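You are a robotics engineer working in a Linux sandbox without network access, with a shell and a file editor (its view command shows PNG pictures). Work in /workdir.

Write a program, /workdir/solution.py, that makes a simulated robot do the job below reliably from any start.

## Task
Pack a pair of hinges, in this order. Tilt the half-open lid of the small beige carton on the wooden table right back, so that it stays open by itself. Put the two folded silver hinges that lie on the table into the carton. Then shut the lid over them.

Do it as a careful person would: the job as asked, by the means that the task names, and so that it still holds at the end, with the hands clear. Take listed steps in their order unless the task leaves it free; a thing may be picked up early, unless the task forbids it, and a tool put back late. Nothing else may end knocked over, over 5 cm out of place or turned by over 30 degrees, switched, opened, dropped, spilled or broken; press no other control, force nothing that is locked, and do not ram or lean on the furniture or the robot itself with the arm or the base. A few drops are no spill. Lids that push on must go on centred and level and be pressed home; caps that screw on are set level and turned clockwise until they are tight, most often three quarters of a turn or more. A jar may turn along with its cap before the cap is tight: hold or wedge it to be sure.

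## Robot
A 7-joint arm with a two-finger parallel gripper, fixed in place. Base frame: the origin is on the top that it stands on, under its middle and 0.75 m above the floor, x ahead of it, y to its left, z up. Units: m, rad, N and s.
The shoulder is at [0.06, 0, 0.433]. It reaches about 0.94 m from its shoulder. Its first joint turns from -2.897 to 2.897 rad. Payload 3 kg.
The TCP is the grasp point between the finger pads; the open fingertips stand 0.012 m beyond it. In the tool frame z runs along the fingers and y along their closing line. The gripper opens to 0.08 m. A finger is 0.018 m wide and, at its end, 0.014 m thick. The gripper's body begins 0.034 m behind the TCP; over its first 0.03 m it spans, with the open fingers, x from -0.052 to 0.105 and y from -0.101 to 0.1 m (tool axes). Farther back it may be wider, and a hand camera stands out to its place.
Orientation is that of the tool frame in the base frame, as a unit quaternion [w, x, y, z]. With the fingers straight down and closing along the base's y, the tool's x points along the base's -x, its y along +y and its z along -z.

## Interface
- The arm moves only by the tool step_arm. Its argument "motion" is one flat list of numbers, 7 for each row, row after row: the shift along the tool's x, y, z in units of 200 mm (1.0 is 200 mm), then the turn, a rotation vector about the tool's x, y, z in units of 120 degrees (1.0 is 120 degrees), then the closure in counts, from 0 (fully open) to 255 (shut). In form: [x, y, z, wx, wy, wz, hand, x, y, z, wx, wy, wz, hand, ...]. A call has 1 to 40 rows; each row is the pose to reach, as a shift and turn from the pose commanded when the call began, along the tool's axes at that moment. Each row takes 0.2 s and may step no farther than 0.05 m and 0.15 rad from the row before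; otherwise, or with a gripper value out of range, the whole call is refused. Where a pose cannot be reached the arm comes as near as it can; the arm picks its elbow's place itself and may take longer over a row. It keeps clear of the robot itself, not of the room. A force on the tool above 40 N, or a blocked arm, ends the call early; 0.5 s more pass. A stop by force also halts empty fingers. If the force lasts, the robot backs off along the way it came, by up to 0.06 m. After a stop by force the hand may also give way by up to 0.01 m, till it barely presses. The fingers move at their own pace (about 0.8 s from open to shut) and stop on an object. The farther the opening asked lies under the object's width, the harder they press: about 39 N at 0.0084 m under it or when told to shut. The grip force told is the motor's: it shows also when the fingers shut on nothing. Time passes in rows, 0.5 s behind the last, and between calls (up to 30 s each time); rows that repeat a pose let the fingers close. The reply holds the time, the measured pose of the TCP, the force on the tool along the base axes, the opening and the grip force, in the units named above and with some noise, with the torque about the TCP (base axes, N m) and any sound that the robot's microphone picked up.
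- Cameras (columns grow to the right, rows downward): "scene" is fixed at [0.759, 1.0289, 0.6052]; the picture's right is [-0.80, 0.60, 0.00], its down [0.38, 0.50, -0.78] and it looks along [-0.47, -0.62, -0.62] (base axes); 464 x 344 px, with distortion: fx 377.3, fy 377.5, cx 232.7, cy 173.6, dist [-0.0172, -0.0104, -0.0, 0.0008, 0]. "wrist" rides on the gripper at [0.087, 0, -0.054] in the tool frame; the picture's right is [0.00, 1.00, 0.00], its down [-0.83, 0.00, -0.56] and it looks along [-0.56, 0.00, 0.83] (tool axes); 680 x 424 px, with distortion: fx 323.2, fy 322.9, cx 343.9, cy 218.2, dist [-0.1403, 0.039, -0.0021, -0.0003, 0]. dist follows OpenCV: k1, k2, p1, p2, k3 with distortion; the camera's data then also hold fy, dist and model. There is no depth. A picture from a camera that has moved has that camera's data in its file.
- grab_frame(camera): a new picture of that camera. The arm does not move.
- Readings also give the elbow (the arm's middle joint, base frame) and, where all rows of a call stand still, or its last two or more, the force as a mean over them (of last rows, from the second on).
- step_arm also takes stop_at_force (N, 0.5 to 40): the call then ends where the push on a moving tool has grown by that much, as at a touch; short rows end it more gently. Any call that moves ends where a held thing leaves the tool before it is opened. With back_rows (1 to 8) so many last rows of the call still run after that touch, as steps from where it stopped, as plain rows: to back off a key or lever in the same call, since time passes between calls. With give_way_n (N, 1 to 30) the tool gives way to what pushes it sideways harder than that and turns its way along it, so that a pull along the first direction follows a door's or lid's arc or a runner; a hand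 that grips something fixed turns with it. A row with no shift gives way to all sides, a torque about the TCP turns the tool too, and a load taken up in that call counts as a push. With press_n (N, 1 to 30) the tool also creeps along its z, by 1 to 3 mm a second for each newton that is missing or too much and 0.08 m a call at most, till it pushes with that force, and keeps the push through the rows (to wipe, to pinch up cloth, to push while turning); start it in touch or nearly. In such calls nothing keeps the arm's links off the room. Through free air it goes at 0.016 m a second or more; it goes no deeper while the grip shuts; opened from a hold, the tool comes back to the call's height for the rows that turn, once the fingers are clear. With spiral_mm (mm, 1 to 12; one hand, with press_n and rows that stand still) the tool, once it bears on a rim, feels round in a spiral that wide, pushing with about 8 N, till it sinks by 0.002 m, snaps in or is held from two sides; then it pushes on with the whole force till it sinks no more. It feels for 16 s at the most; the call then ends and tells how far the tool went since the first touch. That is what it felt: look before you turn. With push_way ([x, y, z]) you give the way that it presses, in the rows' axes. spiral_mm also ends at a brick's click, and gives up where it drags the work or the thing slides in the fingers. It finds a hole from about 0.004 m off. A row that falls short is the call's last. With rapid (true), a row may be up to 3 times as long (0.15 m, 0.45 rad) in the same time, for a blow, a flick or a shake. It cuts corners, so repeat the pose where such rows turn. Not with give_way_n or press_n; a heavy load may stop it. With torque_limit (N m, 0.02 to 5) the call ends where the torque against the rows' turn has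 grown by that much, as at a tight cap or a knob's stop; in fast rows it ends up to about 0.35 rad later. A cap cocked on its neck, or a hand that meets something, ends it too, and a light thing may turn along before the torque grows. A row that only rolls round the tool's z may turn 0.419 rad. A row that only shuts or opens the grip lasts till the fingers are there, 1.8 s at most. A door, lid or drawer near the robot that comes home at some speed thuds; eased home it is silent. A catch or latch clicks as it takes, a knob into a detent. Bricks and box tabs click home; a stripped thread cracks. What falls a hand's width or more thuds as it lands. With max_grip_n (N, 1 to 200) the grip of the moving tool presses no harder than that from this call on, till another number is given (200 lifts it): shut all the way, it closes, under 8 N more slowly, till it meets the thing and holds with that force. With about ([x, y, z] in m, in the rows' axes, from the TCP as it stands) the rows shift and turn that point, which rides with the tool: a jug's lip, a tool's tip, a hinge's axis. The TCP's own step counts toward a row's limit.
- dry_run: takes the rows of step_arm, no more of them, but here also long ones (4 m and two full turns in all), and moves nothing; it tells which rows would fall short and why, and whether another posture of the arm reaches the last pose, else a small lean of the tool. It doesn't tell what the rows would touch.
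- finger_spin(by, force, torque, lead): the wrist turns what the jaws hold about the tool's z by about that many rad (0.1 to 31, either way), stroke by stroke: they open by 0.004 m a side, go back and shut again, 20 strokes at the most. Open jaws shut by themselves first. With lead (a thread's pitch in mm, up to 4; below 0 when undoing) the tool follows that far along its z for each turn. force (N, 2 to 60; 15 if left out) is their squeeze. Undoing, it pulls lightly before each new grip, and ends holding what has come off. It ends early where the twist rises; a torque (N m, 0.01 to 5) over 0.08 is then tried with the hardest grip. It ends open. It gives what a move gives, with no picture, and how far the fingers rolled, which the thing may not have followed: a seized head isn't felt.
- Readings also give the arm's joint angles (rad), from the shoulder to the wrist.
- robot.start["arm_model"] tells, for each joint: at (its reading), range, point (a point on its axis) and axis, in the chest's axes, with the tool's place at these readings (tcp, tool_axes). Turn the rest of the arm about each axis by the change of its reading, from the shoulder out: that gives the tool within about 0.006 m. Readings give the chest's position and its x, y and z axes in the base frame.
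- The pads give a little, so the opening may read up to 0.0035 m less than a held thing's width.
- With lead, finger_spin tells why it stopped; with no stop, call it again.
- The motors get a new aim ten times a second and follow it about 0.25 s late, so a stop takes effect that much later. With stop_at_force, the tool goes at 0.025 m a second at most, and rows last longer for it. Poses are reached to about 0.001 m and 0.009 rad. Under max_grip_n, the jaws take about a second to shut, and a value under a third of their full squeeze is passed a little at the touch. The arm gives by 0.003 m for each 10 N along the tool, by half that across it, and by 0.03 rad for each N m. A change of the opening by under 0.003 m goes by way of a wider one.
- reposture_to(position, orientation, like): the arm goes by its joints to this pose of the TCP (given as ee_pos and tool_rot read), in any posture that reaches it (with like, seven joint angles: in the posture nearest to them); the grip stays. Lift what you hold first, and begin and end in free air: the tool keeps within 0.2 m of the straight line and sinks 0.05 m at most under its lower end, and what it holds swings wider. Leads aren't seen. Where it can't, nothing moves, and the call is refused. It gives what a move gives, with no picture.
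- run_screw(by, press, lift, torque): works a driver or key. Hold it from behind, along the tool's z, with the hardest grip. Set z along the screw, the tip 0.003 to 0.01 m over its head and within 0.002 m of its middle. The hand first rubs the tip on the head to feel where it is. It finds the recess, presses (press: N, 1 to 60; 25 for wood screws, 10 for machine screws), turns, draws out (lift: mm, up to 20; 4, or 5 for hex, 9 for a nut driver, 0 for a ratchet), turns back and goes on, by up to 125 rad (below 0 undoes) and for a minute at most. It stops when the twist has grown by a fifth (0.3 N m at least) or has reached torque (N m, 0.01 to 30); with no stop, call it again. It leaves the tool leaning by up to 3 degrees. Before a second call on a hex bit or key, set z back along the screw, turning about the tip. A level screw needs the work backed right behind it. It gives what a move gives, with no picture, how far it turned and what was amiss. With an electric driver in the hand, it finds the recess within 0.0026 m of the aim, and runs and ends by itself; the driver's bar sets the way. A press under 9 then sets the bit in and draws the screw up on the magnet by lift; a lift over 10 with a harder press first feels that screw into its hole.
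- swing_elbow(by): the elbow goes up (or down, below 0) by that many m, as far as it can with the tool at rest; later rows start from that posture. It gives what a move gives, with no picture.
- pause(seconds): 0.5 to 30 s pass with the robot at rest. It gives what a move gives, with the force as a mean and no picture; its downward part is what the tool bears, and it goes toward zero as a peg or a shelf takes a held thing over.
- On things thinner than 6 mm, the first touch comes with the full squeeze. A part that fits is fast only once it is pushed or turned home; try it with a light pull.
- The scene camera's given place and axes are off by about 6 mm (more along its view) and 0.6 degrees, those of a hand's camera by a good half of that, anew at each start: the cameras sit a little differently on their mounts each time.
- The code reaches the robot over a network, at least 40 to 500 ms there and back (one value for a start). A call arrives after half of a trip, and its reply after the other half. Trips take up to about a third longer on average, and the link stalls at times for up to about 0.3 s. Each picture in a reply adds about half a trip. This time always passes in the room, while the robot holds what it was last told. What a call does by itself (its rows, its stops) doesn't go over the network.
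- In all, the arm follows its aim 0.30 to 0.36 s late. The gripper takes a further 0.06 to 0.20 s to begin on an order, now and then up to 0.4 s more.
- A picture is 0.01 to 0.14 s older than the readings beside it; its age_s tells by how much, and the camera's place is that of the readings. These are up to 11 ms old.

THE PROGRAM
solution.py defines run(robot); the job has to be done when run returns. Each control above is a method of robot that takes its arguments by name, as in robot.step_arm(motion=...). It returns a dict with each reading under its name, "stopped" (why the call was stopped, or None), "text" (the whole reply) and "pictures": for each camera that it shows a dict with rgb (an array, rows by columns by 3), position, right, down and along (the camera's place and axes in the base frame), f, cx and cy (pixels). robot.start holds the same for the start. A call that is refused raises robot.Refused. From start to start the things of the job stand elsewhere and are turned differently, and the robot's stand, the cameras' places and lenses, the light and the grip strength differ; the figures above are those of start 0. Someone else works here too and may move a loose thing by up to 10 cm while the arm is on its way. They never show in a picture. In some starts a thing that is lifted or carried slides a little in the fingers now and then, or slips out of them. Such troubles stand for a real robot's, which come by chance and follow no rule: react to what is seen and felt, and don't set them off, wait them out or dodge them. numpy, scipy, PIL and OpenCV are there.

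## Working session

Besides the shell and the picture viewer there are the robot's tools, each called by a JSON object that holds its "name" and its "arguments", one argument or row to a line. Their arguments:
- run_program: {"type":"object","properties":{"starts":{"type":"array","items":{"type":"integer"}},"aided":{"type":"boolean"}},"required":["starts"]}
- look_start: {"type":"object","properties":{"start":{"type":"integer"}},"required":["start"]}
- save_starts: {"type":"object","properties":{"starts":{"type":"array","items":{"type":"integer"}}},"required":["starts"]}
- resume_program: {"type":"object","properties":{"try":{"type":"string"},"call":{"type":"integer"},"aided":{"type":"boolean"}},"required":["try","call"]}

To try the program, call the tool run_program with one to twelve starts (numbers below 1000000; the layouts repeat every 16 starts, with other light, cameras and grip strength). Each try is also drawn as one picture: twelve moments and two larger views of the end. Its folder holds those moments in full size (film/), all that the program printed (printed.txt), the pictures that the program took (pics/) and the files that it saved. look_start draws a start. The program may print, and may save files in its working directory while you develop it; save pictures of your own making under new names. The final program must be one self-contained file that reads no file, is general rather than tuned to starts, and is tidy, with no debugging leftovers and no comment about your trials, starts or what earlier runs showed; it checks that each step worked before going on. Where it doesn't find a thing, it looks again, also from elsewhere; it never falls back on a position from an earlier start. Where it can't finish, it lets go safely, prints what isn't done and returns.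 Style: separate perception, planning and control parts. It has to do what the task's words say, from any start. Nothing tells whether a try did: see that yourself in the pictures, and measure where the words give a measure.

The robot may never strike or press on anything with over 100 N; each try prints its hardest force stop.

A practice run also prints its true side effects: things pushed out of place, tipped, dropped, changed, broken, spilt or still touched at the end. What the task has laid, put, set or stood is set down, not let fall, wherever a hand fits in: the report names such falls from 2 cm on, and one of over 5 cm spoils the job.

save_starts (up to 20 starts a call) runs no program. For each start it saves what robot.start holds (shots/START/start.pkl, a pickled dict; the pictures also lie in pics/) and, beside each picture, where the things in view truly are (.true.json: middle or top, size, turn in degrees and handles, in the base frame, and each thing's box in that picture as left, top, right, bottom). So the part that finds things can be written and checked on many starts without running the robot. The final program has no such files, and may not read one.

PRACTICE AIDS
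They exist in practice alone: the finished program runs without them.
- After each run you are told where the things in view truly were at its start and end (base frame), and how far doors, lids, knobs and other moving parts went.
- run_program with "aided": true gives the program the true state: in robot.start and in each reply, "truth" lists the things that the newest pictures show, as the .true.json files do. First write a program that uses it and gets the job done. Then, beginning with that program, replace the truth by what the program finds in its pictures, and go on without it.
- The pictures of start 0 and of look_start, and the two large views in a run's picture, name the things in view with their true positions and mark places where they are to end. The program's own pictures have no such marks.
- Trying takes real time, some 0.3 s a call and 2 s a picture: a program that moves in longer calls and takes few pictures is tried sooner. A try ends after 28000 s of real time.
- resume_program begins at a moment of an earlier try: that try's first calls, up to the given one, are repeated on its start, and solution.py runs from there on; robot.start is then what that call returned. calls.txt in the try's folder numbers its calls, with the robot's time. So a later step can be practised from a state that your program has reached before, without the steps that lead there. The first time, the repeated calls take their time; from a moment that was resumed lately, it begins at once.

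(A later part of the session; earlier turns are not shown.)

View /workdir/dev/m1.png

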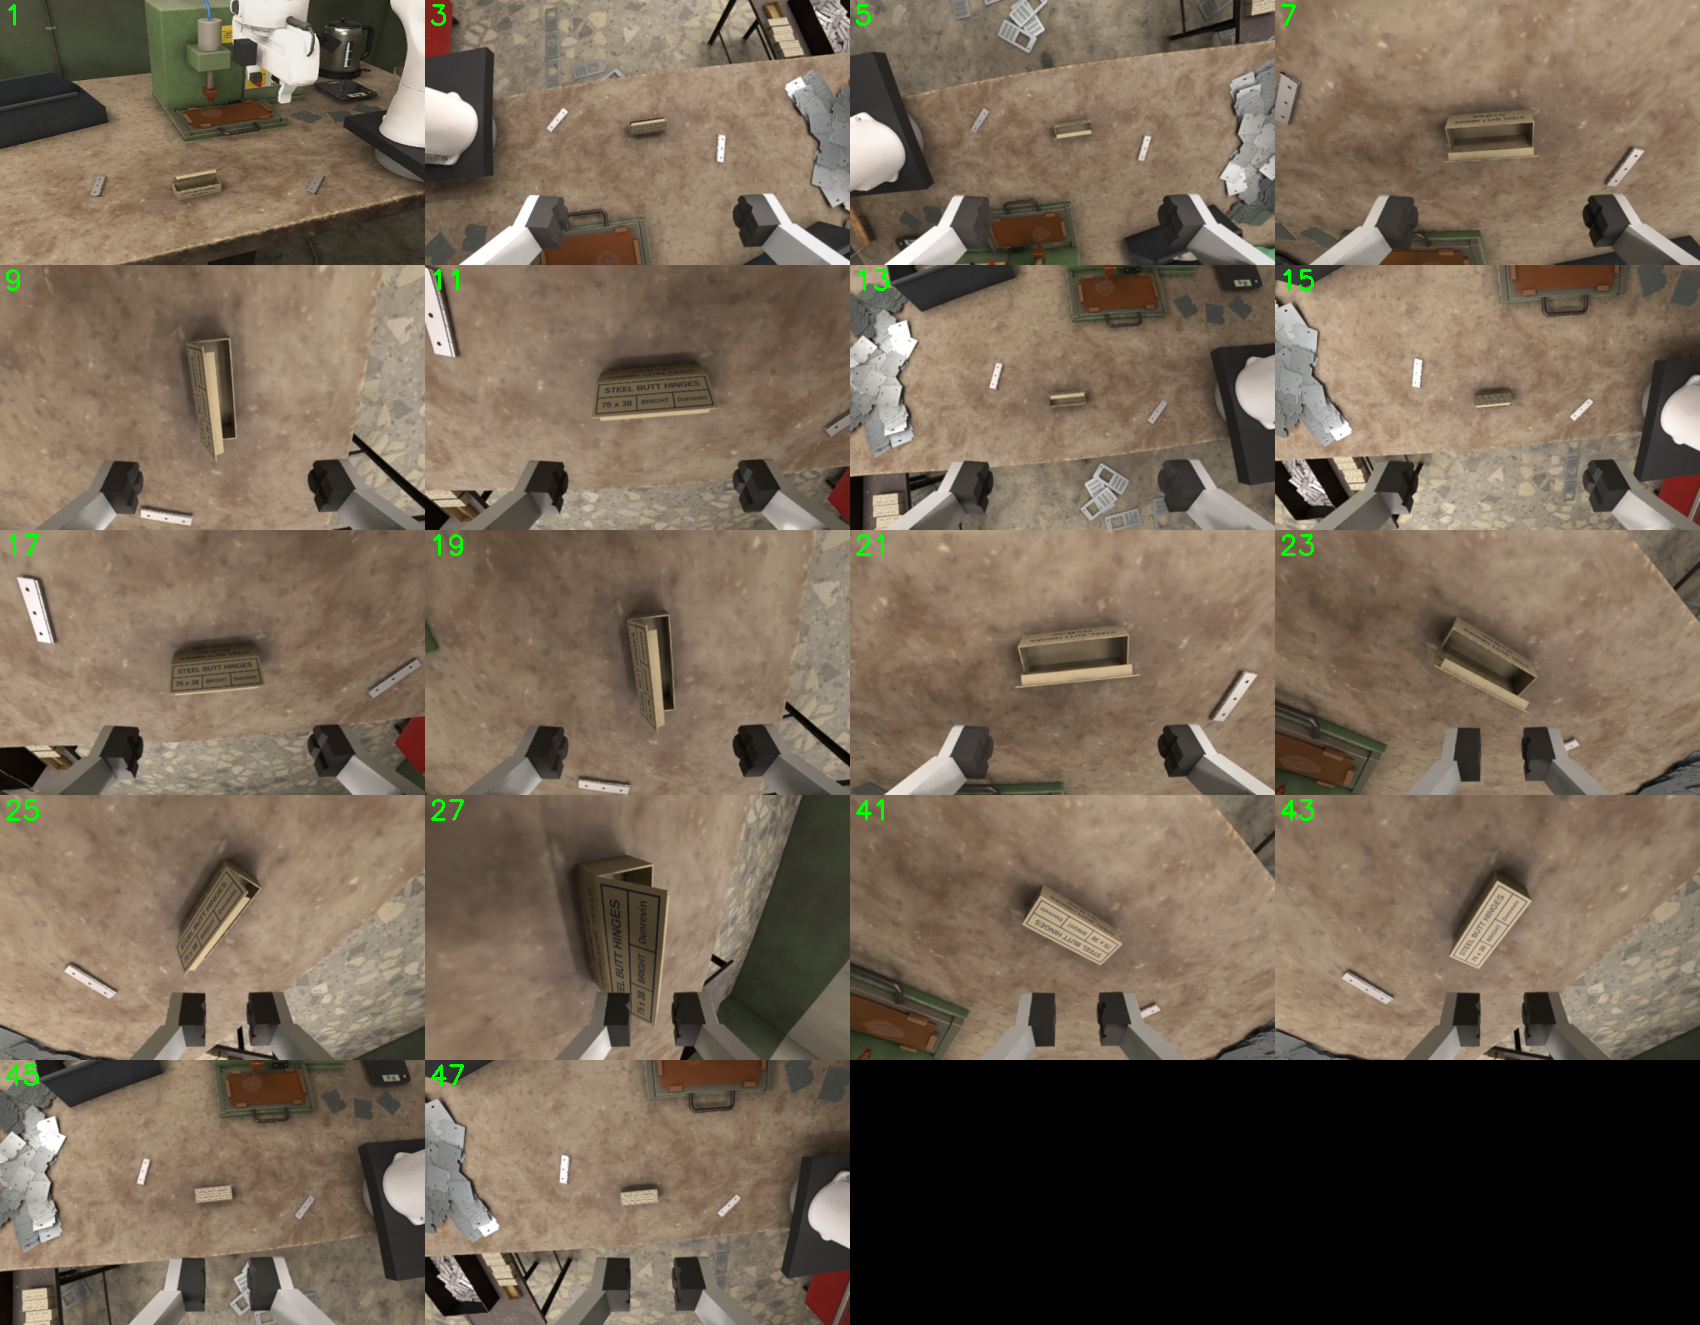

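```bash
cd /workdir && ls && wc -l src/*.py && cat src/0_head.py src/1_perception.py
```

```text
dev
pics
runs
shots
solution.py
src
start0
  238 src/0_head.py
  371 src/1_perception.py
  394 src/2_plan.py
  135 src/3_ctl.py
  432 src/4_job.py
 1570 total
"""Pack two folded hinges: open the carton's lid, lay the hinges in, shut the lid.

The file has five parts: shapes, perception, planning, control and the job itself.
Lengths are in metres and angles in radians, in the robot's base frame; the table is z = 0.
"""
from contextlib import suppress
from copy import copy
from dataclasses import astuple, dataclass, replace
from functools import cache
from itertools import combinations, pairwise, product

import cv2
import numpy as np
from scipy.optimize import least_squares, minimize
from scipy.spatial.transform import Rotation

rad = np.radians
UP = np.array([0.0, 0.0, 1.0])
SHOULDER = np.array([0.06, 0.0, 0.433])


class Trouble(Exception):
    """A step that cannot be finished."""


# ======================================================================================
# Shapes
# ======================================================================================

HINGE_HALF = np.array([0.0375, 0.0104, 0.0026])
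LEAF_LENGTH, KNUCKLE = 0.0194, 0.0026
CARTON_HALF_LENGTH, CARTON_HALF_WIDTH, CARTON_HEIGHT, CARD = 0.0475, 0.017, 0.027, 0.0015
LID_LENGTH, LID_STOP = 0.035, rad(150)
FLAP_RADIUS, FLAP_DEPTH, FLAP_HALF_LENGTH = 0.0322, 0.0082, 0.0427

FINGER_TIP, FINGER_HALF_WIDTH, FINGER_THICKNESS, MAX_OPENING = 0.012, 0.009, 0.014, 0.08
CAMERA_PLACE, CAMERA_SLANT = np.array([0.087, 0.0, -0.054]), rad(34.3)


def level(angle):
    """The level unit vector that points at this angle."""
    return np.array([np.cos(angle), np.sin(angle), 0.0])


def bearing(vector):
    return float(np.arctan2(vector[1], vector[0]))


def turn(rotation_vector):
    return cv2.Rodrigues(np.asarray(rotation_vector, float))[0]


def turn_between(first, second):
    """The rotation vector from one set of axes to another, along the first."""
    return Rotation.from_matrix(first.T @ second).as_rotvec()


def gap(first, second):
    """The distance between two places, seen from above."""
    return float(np.hypot(first[0] - second[0], first[1] - second[1]))


@dataclass(frozen=True)
class Pose:
    """A place and three axes (the columns of a rotation matrix)."""
    place: np.ndarray
    axes: np.ndarray

    def outer(self, points):
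        return self.place + np.asarray(points) @ self.axes.T

    def inner(self, points):
        return (np.asarray(points) - self.place) @ self.axes

    def shifted(self, shift):
        return Pose(self.place + shift, self.axes)

    def backed(self, distance):
        return self.shifted(-distance * self.axes[:, 2])

    def carrying(self, pose):
        return Pose(self.outer(pose.place), self.axes @ pose.axes)

    def holding(self, pose):
        return Pose(self.inner(pose.place), self.axes.T @ pose.axes)


CORNERS = np.array([[x, y, z] for x in (-1, 1) for y in (-1, 1) for z in (-1, 1)], float)
EDGES = np.array([(i, i | bit) for i in range(8) for bit in (1, 2, 4) if not i & bit])


@cache
def edge_points(half):
    """Points 3 mm apart along all twelve edges of a box."""
    return np.vstack([np.linspace(a, b, 2 + int(np.linalg.norm(b - a) / 0.003)) for a, b in (CORNERS * half)[EDGES]])


@dataclass(frozen=True)
class Box:
    pose: Pose
    half: np.ndarray

    @staticmethod
    def spanning(frame, low, high):
        low, high = np.array(low, float), np.array(high, float)
        return Box(Pose(frame.outer((low + high) / 2), frame.axes), np.abs(high - low) / 2)

    def grown(self, margin):
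        return Box(self.pose, np.maximum(self.half + margin, 0))

    def corners(self):
        return self.pose.outer(CORNERS * self.half)

    def outline(self):
        return self.pose.outer(edge_points(tuple(self.half.round(5))))

    def distance(self, points):
        """Signed distances of points from the box."""
        beyond = np.abs(self.pose.inner(points)) - self.half
        return np.linalg.norm(np.maximum(beyond, 0), axis=-1) + np.minimum(beyond.max(-1), 0)


BASE = Pose(np.zeros(3), np.eye(3))
STAND = Box.spanning(BASE, [-0.25, -0.125, 0.06], [0.15, 0.212, 0.105])


def level_pose(x, y, z, yaw):
    return Pose(np.array([x, y, z]), turn(UP * yaw))


def hinge_box(pose):
    """A folded hinge: its x runs along the knuckle, its z through the leaves."""
    return Box(pose, HINGE_HALF)


def finger_boxes(tool, opening):
    steps = [(FINGER_TIP, -0.007, FINGER_THICKNESS), (-0.007, -0.02, 0.022), (-0.02, -0.034, 0.028)]
    return [Box.spanning(tool, [-FINGER_HALF_WIDTH, side * opening / 2, front],
                         [FINGER_HALF_WIDTH, side * (opening / 2 + thickness), back])
            for front, back, thickness in steps for side in (-1, 1)]


def finger_shades(tool, opening):
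    """Boxes that cover all that the hand's camera sees of the fingers and their links."""
    links = [Box.spanning(tool, [-0.012, side * (opening / 2 + inner), front],
                          [0.013, side * (opening / 2 + outer), back])
             for inner, outer, front, back in ((0.002, 0.03, -0.008, -0.02), (0.005, 0.05, -0.018, -0.04))
             for side in (-1, 1)]
    return [box.grown(0.0012) for box in finger_boxes(tool, opening)] + links


def palm_boxes(tool):
    return [Box.spanning(tool, [-0.052, -0.045, -0.2], [0.045, 0.045, -0.034]),
            Box.spanning(tool, [-0.033, -0.103, -0.1], [0.033, 0.103, -0.034]),
            Box.spanning(tool, [0.03, -0.028, -0.11], [0.112, 0.028, -0.034])]


@dataclass(frozen=True)
class Hinge:
    """A hinge at rest, with its x along the knuckle. Its leaves gape by an angle, and it lies on
    one of them or stands on both like a roof."""
    x: float
    y: float
    yaw: float
    gape: float = 0.0
    roof: bool = False

    @property
    def place(self):
        return np.array([self.x, self.y, 0.0])

    @property
    def frame(self):
        return level_pose(self.x, self.y, KNUCKLE, self.yaw)

    @property
    def folded(self):
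        return self.gape < rad(14) and not self.roof

    def _leaves(self, knuckle):
        first, (a, b, _) = (-(np.pi + self.gape) / 2 if self.roof else 0.0), HINGE_HALF
        return [Box.spanning(Pose(knuckle.place, knuckle.axes @ turn([angle, 0, 0])),
                             [-a, LEAF_LENGTH - 2 * b, 0], [a, LEAF_LENGTH, side * KNUCKLE])
                for angle, side in ((first, -1), (first + self.gape, 1))]

    def knuckle_frame(self):
        corners = np.vstack([leaf.corners() for leaf in self._leaves(BASE)])
        low, high = corners.min(0), corners.max(0)
        return self.frame.carrying(Pose(np.array([0, -(low[1] + high[1]) / 2, -low[2] - KNUCKLE]), BASE.axes))

    def boxes(self):
        return self._leaves(self.knuckle_frame()) if self.gape or self.roof else [hinge_box(self.frame)]


@dataclass(frozen=True)
class Carton:
    """The carton: its x runs along the lid's fold and its y from the fold to the front."""
    x: float
    y: float
    yaw: float
    lid: float

    @property
    def frame(self):
        return level_pose(self.x, self.y, 0.0, self.yaw)

    @property
    def place(self):
        return np.array([self.x, self.y, 0.0])

    def shifted(self, shift):
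        return replace(self, x=self.x + shift[0], y=self.y + shift[1])

    def lid_frame(self, angle=None):
        """At the fold: y runs out along the lid and z through its printed face."""
        fold = np.array([0.0, -CARTON_HALF_WIDTH, CARTON_HEIGHT])
        return self.frame.carrying(Pose(fold, turn([self.lid if angle is None else angle, 0, 0])))

    def body_box(self):
        a, b = CARTON_HALF_LENGTH, CARTON_HALF_WIDTH
        return Box.spanning(self.frame, [-a, -b, 0], [a, b, CARTON_HEIGHT])

    def mouth(self):
        a, b = CARTON_HALF_LENGTH - CARD, CARTON_HALF_WIDTH - CARD
        return Box.spanning(self.frame, [-a, -b, CARTON_HEIGHT], [a, b, CARTON_HEIGHT])

    def lid_boxes(self):
        lid, a, f = self.lid_frame(), CARTON_HALF_LENGTH, FLAP_HALF_LENGTH
        return [Box.spanning(lid, [-a, 0, -CARD / 2], [a, LID_LENGTH, CARD / 2]),
                Box.spanning(lid, [-f, FLAP_RADIUS - CARD / 2, -FLAP_DEPTH], [f, FLAP_RADIUS + CARD / 2, 0])]

    def boxes(self):
        return [self.body_box()] + self.lid_boxes()

    def overhang(self):
        """The room under the open lid, out of which nothing can be lifted."""
        a, b = CARTON_HALF_LENGTH, CARTON_HALF_WIDTH
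        return Box.spanning(self.frame, [-a, -b + LID_LENGTH * np.cos(self.lid), 0], [a, -b, CARTON_HEIGHT + 0.008])


# ======================================================================================
# Perception
# ======================================================================================

@dataclass(frozen=True)
class Tint:
    """A mix of log red, green and blue that doesn't change with the light's strength, and by how
    much the thing stands out from the wooden table in it."""
    mix: tuple
    contrast: float


STEEL = Tint((-1.0, 0.0, 1.0), 0.2)
SLOPING_STEEL = Tint(STEEL.mix, 0.11)
BEIGE = Tint((-0.56, 1.0, -0.44), 0.044)
PEN_WIDTH = 0.6
FALL_REACH = 0.2
MOUNT_SPREAD = np.array([0.003, 0.003, 0.003, 0.006, 0.006, 0.006, 0.006])


class View:
    """A picture without its lens distortion, and the place that it was taken from."""

    def __init__(self, picture):
        rgb, pad = np.asarray(picture["rgb"], np.float32), 40
        self.given_focal = np.array([picture["f"], picture.get("fy", picture["f"])], float)
        self.middle = np.array([picture["cx"], picture["cy"]], float) + pad
        lens = np.array([[self.given_focal[0], 0, picture["cx"]], [0, self.given_focal[1], picture["cy"]], [0, 0, 1]])
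        padded = lens + np.array([[0, 0, pad], [0, 0, pad], [0, 0, 0]])
        maps = cv2.initUndistortRectifyMap(lens, np.array(picture.get("dist", np.zeros(5)), float), None, padded,
                                           (rgb.shape[1] + 2 * pad, rgb.shape[0] + 2 * pad), cv2.CV_32FC1)
        self.colour = cv2.remap(np.log(cv2.GaussianBlur(rgb, (0, 0), 0.8) + 8), *maps, cv2.INTER_LINEAR,
                                borderMode=cv2.BORDER_REPLICATE)
        self.seen = cv2.remap(np.ones(rgb.shape[:2], np.float32), *maps, cv2.INTER_LINEAR) > 0.99
        axes = np.column_stack([picture["right"], picture["down"], picture["along"]])
        self.given = Pose(np.array(picture["position"], float), Rotation.from_matrix(axes).as_matrix())
        self.correct(np.zeros(7))

    def correct(self, mount):
        """Allow for how the camera sits: a shift, a turn and a change of its focal length."""
        self.eye = self.given.carrying(Pose(mount[:3], turn(mount[3:6])))
        self.focal = self.given_focal * (1 + mount[6])

    def project(self, points):
        local = self.eye.inner(points)
        return self.middle + self.focal * local[..., :2] / np.maximum(local[..., 2:], 0.005)

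    def on_table(self, pixels):
        rays = np.column_stack([(pixels - self.middle) / self.focal, np.ones(len(pixels))]) @ self.eye.axes.T
        return self.eye.place - rays * self.eye.place[2] / rays[:, 2:]

    def silhouette(self, boxes, window=None):
        """How much of each pixel of the window the boxes cover."""
        rows, columns = window or (slice(0, self.seen.shape[0]), slice(0, self.seen.shape[1]))
        mask = np.zeros((rows.stop - rows.start, columns.stop - columns.start), np.uint8)
        for box in boxes:
            pixels = self.project(box.corners()) - (columns.start, rows.start)
            cv2.fillConvexPoly(mask, cv2.convexHull(np.round(pixels * 16).astype(np.int32)), 255, cv2.LINE_AA, 4)
        return mask.astype(np.float32) / 255

    def without(self, boxes):
        """This view with what the boxes cover taken as not seen."""
        view = copy(self)
        view.seen = self.seen & (self.silhouette(boxes) == 0)
        return view

    def tint(self, tint):
        return self.colour @ np.array(tint.mix, np.float32)

    def contours(self):
        shade = self.colour.mean(-1)
        slope = np.hypot(cv2.Sobel(shade, cv2.CV_32F, 1, 0), cv2.Sobel(shade, cv2.CV_32F, 0, 1))
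        return cv2.GaussianBlur(np.minimum(slope, 0.5), (0, 0), 1.5)

    def sample(self, image, points):
        """The image's values at a grid of points."""
        return cv2.remap(image, self.project(points).astype(np.float32), None, cv2.INTER_LINEAR)

    def from_above(self, image, centre, reach, pitch):
        """The image laid out on the table's plane, which of it was seen, and where each pixel lies."""
        line = np.arange(-reach, reach, pitch)
        places = np.stack([*np.meshgrid(centre[0] + line, centre[1] + line), np.zeros((len(line),) * 2)], -1)
        return self.sample(image, places), self.sample(self.seen.astype(np.float32), places) > 0.99, places


def grain_matches(first, second, search, half=20):
    """Pairs of places at which two plans of the table show the same patch of grain."""
    (a, seen_a, places), (b, seen_b, _) = first, second
    border, pitch, pairs = half + search, places[0, 1, 0] - places[0, 0, 0], []
    for row, column in product(range(border, len(a) - border, 24), repeat=2):
        patch = np.s_[row - half:row + half + 1, column - half:column + half + 1]
        if seen_a[patch].all() and seen_b[patch].all():
            around = b[row - border:row + border + 1, column - border:column + border + 1]
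            likeness = cv2.matchTemplate(around, a[patch], cv2.TM_CCOEFF_NORMED)
            _, best, _, (x, y) = cv2.minMaxLoc(likeness)
            if best > 0.7 and 0 < min(x, y) and max(x, y) < 2 * search:
                low, high = likeness[[y, y - 1], [x - 1, x]], likeness[[y, y + 1], [x + 1, x]]
                shift = np.array([x, y]) - search + (low - high) / (2 * (low + high - 2 * best) - 1e-9)
                pairs.append((places[row, column], places[row, column] + pitch * np.append(shift, 0)))
    return np.array(pairs).reshape(-1, 2, 3)


def mount_error(views, centre):
    """How the hand's camera really sits: so that the table's grain lies alike in all views."""
    def plan(view):
        shade, seen, places = view.from_above(view.colour.mean(-1), centre, 0.2, 0.0007)
        grain = cv2.GaussianBlur(shade, (0, 0), 1.0) - cv2.GaussianBlur(shade, (0, 0), 6)
        return np.clip(grain, -0.08, 0.08), seen, places

    def misfits(mount, matches):
        for view in views:
            view.correct(mount)
        apart = [(a.on_table(in_a) - b.on_table(in_b))[:, :2].ravel() for a, b, in_a, in_b in matches]
        return np.concatenate([1000 * part for part in apart] + [0.2 * mount / MOUNT_SPREAD])

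    mount = np.zeros(7)
    for search, scatter in ((20, 1.0), (5, 0.3)):
        misfits(mount, [])
        matches = []
        for (a, plan_a), (b, plan_b) in combinations([(view, plan(view)) for view in views], 2):
            pairs = grain_matches(plan_a, plan_b, search)
            matches.append((a, b, a.project(pairs[:, 0]), b.project(pairs[:, 1])))
        mount = least_squares(misfits, mount, args=(matches,), loss="cauchy", f_scale=scatter, x_scale=0.003).x
    return mount if np.all(np.abs(mount) < 4 * MOUNT_SPREAD) else np.zeros(7)


class Patch:
    """The part of a view round a thing, with each pixel's evidence for it from -1 to 1."""

    def __init__(self, view, tint, boxes, margin):
        grown = [box.grown(margin) for box in boxes]
        pixels = view.project(np.vstack([box.corners() for box in grown]))
        size = np.array(view.seen.shape[::-1])
        low = np.clip(pixels.min(0), 0, size - 1).astype(int)
        high = np.clip(pixels.max(0), low + 1, size).astype(int)
        self.view, self.window = view, np.s_[low[1]:high[1], low[0]:high[0]]
        self.seen = view.seen[self.window]
        values = view.tint(tint)[self.window]
        around = self.seen & (view.silhouette([box.grown(0.003) for box in boxes], self.window) == 0)
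        self.table = np.median(values[around]) if around.any() else values.max()
        self.evidence = np.clip(4 * (values - self.table) / tint.contrast - 2, -1, 1).astype(np.float32) * self.seen
        self.pitch = view.eye.inner(boxes[0].pose.place)[2] / view.focal[0]

    def ignoring(self, other):
        """Leave out the pixels that speak for another thing."""
        self.seen = self.seen & (cv2.blur(other.evidence, (3, 3)) < 0.5)
        self.evidence *= self.seen
        return self

    def score(self, boxes):
        """The area that speaks for the boxes, less the area that speaks against them."""
        drawn = [box.grown(-PEN_WIDTH * self.pitch) for box in boxes]
        return float(np.vdot(self.view.silhouette(drawn, self.window), self.evidence)) * self.pitch ** 2

    def agreement(self, boxes, holes=()):
        """From 0 to 1: how well the thing fills the boxes' outline, but for the holes, and stops at it."""
        inside = self.view.silhouette(boxes, self.window) > 0.5
        near = self.view.silhouette([box.grown(0.005) for box in boxes], self.window) > 0.5
        counted = self.seen & (self.view.silhouette(holes, self.window) < 0.5)
        found = counted & (self.evidence > 0)
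        if (inside & self.seen).sum() < 0.3 * self.view.silhouette(boxes).sum() or (inside & counted).sum() < 20:
            return 0.0
        return (inside & found).sum() / ((inside & counted) | (near & found)).sum()


def descend(cost, start, size, tries):
    simplex = np.vstack([start, start + size * np.eye(len(start))])
    return minimize(cost, start, method="Nelder-Mead",
                    options=dict(initial_simplex=simplex, xatol=0.02, fatol=np.inf, maxfev=tries))


def best_fit(patches, shape, starts, steps):
    """The numbers for which shape(numbers) gives the boxes that fit the patches best, and their score."""
    def cost(scaled):
        boxes = shape(scaled * steps)
        return -sum(patch.score(boxes) for patch in patches)

    steps = np.array(steps)
    best = min((descend(cost, np.array(start) / steps, 1.0, 120) for start in starts), key=lambda fit: fit.fun)
    best = descend(cost, descend(cost, best.x, -0.5, 200).x, 0.2, 200)
    return best.x * steps, -best.fun


def blobs(view, tint, lengths, widths, least_filled):
    """(x, y, yaw) of the oblong spots of this tint, as if they lay on the table; the boldest first."""
    pitch = 0.002
    centre = view.on_table(view.middle[None])[0]
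    values, seen, places = view.from_above(view.tint(tint), centre, min(0.8, 1.4 * view.eye.place[2]), pitch)
    if not seen.any():
        return []
    values = cv2.GaussianBlur(np.where(seen, values, np.median(values[seen])), (0, 0), 1.2)
    disc = cv2.getStructuringElement(cv2.MORPH_ELLIPSE, (int(widths[1] / pitch) | 1,) * 2)
    ground = cv2.morphologyEx(cv2.GaussianBlur(values, (0, 0), 2.5), cv2.MORPH_OPEN, disc)
    bold = (values - ground) / tint.contrast
    spots = []
    for threshold in (0.55, 0.8):
        mask = cv2.morphologyEx((bold > threshold).astype(np.uint8), cv2.MORPH_OPEN, np.ones((4, 4), np.uint8))
        for contour in cv2.findContours(mask, cv2.RETR_EXTERNAL, cv2.CHAIN_APPROX_SIMPLE)[0]:
            middle, sides, angle = cv2.minAreaRect(contour)
            width, length = pitch * (np.sort(sides) + 1)
            filled = cv2.contourArea(contour) / max(1.0, sides[0] * sides[1])
            place = places[0, 0, :2] + pitch * np.array(middle)
            if (lengths[0] < length < lengths[1] and widths[0] < width < widths[1] and filled > least_filled
                    and gap(place, SHOULDER) < 1.05 and all(gap(place, spot[1:]) > 0.015 for spot in spots)):
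                spots.append((-filled, *place, rad(angle + (90 if sides[0] < sides[1] else 0))))
    return [spot[1:] for spot in sorted(spots)]


def fit_carton(views, guesses, lid_known=False):
    """The carton near one of the guesses that fits the views best, and its worst agreement."""
    def carton(numbers):
        return Carton(*numbers[:3], guesses[0].lid if lid_known else np.clip(numbers[3], 0, LID_STOP + rad(4)))

    count = 3 if lid_known else 4
    around = guesses[0].boxes()
    patches = [Patch(view, BEIGE, around, 0.035).ignoring(Patch(view, STEEL, around, 0.035)) for view in views]
    numbers, _ = best_fit(patches, lambda numbers: carton(numbers).boxes(),
                          [astuple(guess)[:count] for guess in guesses], [0.004, 0.004, 0.06, 0.15][:count])
    best = carton(numbers)
    holes = [] if rad(20) < best.lid < rad(100) else [best.mouth()]
    return best, min(patch.agreement(best.boxes(), holes) for patch in patches)


def carton_guesses(x, y, yaw, lids=(rad(65), rad(10), rad(140))):
    """Either side of a spot may be the front, and of an open carton the spot may be the lid alone."""
    return [Carton(x, y, yaw + flip, lid).shifted(shift * level(yaw + flip + np.pi / 2))
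            for lid in lids for shift in ((0.015, 0.032) if lid > np.pi / 2 else (0.0,)) for flip in (0, np.pi)]


def carton_spots(view):
    """A hinge in the carton takes a bite out of its spot. Dark green has the same tint but isn't pale."""
    def is_pale(spot):
        inside = view.seen & (view.silhouette([Carton(*spot, 0.0).body_box()]) > 0.5)
        return inside.any() and np.percentile(shade[inside], 90) > np.median(shade[view.seen]) - 0.15

    shade = view.colour.mean(-1)
    return list(filter(is_pale, blobs(view, BEIGE, (0.075, 0.15), (0.024, 0.095), 0.4)))


def hinge_spots(view, tint):
    return blobs(view, tint, (0.055, 0.105), (0.012, 0.055), 0.6)


def fit_hinge(views, guess, may_gape=False, tint=STEEL):
    """The hinge near the guess that fits the views best, and its worst agreement."""
    patches = [Patch(view, tint, guess.boxes(), 0.022) for view in views]
    start, steps = [guess.x, guess.y, guess.yaw], [0.003, 0.003, 0.06]
    start, score = best_fit(patches, lambda numbers: Hinge(*numbers).boxes(), [start], steps)
    fits = [(1.02 * score, Hinge(*start))]
    for roof, flips in ((False, (0, np.pi)), (True, (0,))) if may_gape else ():
        def hinge(numbers):
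            return Hinge(*numbers[:3], np.clip(numbers[3], 0, np.pi), roof)

        starts = [[*start[:2], start[2] + flip, gape] for flip in flips for gape in rad([35, 90, 150])]
        numbers, score = best_fit(patches, lambda numbers: hinge(numbers).boxes(), starts, steps + [0.3])
        fits.append((score, hinge(numbers)))
    best = max(fits, key=lambda fit: fit[0])[1]
    return best, min(patch.agreement(best.boxes()) for patch in patches)


def carton_in(views, last, lid_known):
    """The carton where it last was or else anywhere in the views, or None."""
    lids = [last.lid] if lid_known else [last.lid, *rad([5, 65, 110, 145])]
    best, agreement = fit_carton(views, [replace(last, lid=lid) for lid in lids], lid_known)
    if agreement < 0.85:
        for spot in [spot for spot in carton_spots(views[-1]) if gap(spot, last.place) < 0.2][:3]:
            other, other_agreement = fit_carton(views, carton_guesses(*spot, lids), lid_known)
            if other_agreement > agreement + 0.03:
                best, agreement = other, other_agreement
    return best if agreement > 0.62 else None


def fit_fallen_hinge(views, guess):
    """A fall may have spread the leaves, and a sloping leaf mirrors the table and looks dull."""
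    bright = fit_hinge(views, guess, may_gape=True)
    if bright[1] > 0.85:
        return bright
    return max(bright, fit_hinge(views, guess, may_gape=True, tint=SLOPING_STEEL), key=lambda fit: fit[1])


def hinges_in(view, fall=None, least=0.8):
    """The hinges in a view, the likeliest first. Near the place of a fall they needn't look folded."""
    fits = [fit_hinge([view], Hinge(*spot)) for spot in hinge_spots(view, STEEL)[:10]]
    hinges = [hinge for hinge, agreement in sorted(fits, key=lambda fit: -fit[1]) if agreement > least]
    for tint in (SLOPING_STEEL, STEEL) if fall is not None else ():
        for spot in hinge_spots(view, tint):
            if gap(spot, fall) < FALL_REACH and all(gap(spot, hinge.place) > 0.015 for hinge in hinges):
                hinge, agreement = fit_hinge([view], Hinge(*spot), tint=tint)
                hinges += [hinge] if agreement > 0.55 else []
    return hinges


def hinges_on_table(views, fall):
    """The hinges that two views from different sides show in the same places. What lies lower or
    higher than the table seems to shift between them."""
    first, second = (hinges_in(view, fall, 0.82) for view in views)
    return [hinge for hinge in second if any(gap(hinge.place, other.place) < 0.014 for other in first)]


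def carton_on_table(views):
    """The carton that two views from different sides show in the same place, or None."""
    first, second = (carton_spots(view) for view in views)
    spots = [spot for spot in second if any(gap(spot, other) < 0.05 for other in first)]
    carton, agreement = max((fit_carton(views, carton_guesses(*spot)) for spot in spots[:3]),
                            key=lambda fit: fit[1], default=(None, 0.0))
    return carton if agreement > 0.66 else None


def pattern_of(values):
    """A grid of values as a unit vector, with less weight on lines that run all along its rows."""
    values = values - values.mean(1, keepdims=True) / 2 - values.mean() / 2
    return values / (np.linalg.norm(values) + 1e-9)


class Markings:
    """The holes, joints and rim of a hinge in the fingers, by which it is followed while it is carried."""

    def __init__(self, view, tool, held):
        self.held = held
        self.heel = held.outer([FINGER_HALF_WIDTH - HINGE_HALF[0], 0, 0])
        along, across = np.meshgrid(np.arange(-0.016, 0.0385, 0.0006), np.arange(-0.0115, 0.0116, 0.0006))
        self.points = np.stack([along, across, np.full_like(along, -KNUCKLE)], -1)
        self.pattern = self._read(view.contours(), view, tool, np.zeros(5))

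    def _slid(self, numbers):
        rotation = turn([0, *numbers[3:]])
        return Pose(self.heel + numbers[:3] + rotation @ (self.held.place - self.heel), rotation @ self.held.axes)

    def _read(self, contours, view, tool, numbers):
        return pattern_of(view.sample(contours, tool.carrying(self._slid(numbers)).outer(self.points)))

    def follow(self, view, tool):
        """Where the hinge now sits in the tool's frame, slid along the pads or tipped about its heel,
        and how alike it looks, from 0 to 1."""
        contours, steps = view.contours(), np.array([0.002, 0.0007, 0.002, 0.05, 0.015])

        def cost(scaled):
            likeness = np.vdot(self._read(contours, view, tool, scaled * steps), self.pattern)
            return 0.004 * np.linalg.norm(scaled) - likeness

        grid = [np.array([x, 0, z, pitch, 0.0]) for x in range(-6, 7) for z in (-2, 0, 2) for pitch in range(-16, 5)]
        best = min((descend(cost, start, 0.7, 300) for start in sorted(grid, key=cost)[:6]), key=lambda fit: fit.fun)
        return self._slid(best.x * steps), -best.fun


def steel_on(view, carton):
    """How many square metres of steel show through the carton's mouth, and how many on the lid or over the rim."""
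    patch = Patch(view, STEEL, carton.boxes(), 0.02)
    mouth = view.silhouette([carton.mouth().grown(0.0005)], patch.window) > 0.5
    collar = carton.mouth().grown(np.array([0.012, 0.012, 0.0]))
    rest = (view.silhouette(carton.boxes() + [collar], patch.window) > 0.5) & ~mouth
    steel = cv2.morphologyEx((patch.evidence > 0).astype(np.uint8), cv2.MORPH_OPEN, np.ones((3, 3), np.uint8)) > 0
    return (steel & mouth).sum() * patch.pitch ** 2, (steel & rest).sum() * patch.pitch ** 2


def bare_table(view, hinge):
    """A test of whether a box lies over bare table, as the view shows it round the hinge."""
    bare = view.seen.copy()
    for tint, most in ((STEEL, 0.4), (BEIGE, 0.85)):
        excess = cv2.GaussianBlur(view.tint(tint), (0, 0), 2) - Patch(view, tint, hinge.boxes(), 0.02).table
        bare &= (-0.9 < excess / tint.contrast) & (excess / tint.contrast < most)
    bare |= view.silhouette([box.grown(0.004) for box in hinge.boxes()]) > 0

    def is_bare(box):
        corners = view.project(box.corners())
        in_view = (corners > 0).all() and (corners < bare.shape[::-1]).all()
        return in_view and bare[view.silhouette([box]) > 0].mean() > 0.97

    return is_bare
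```

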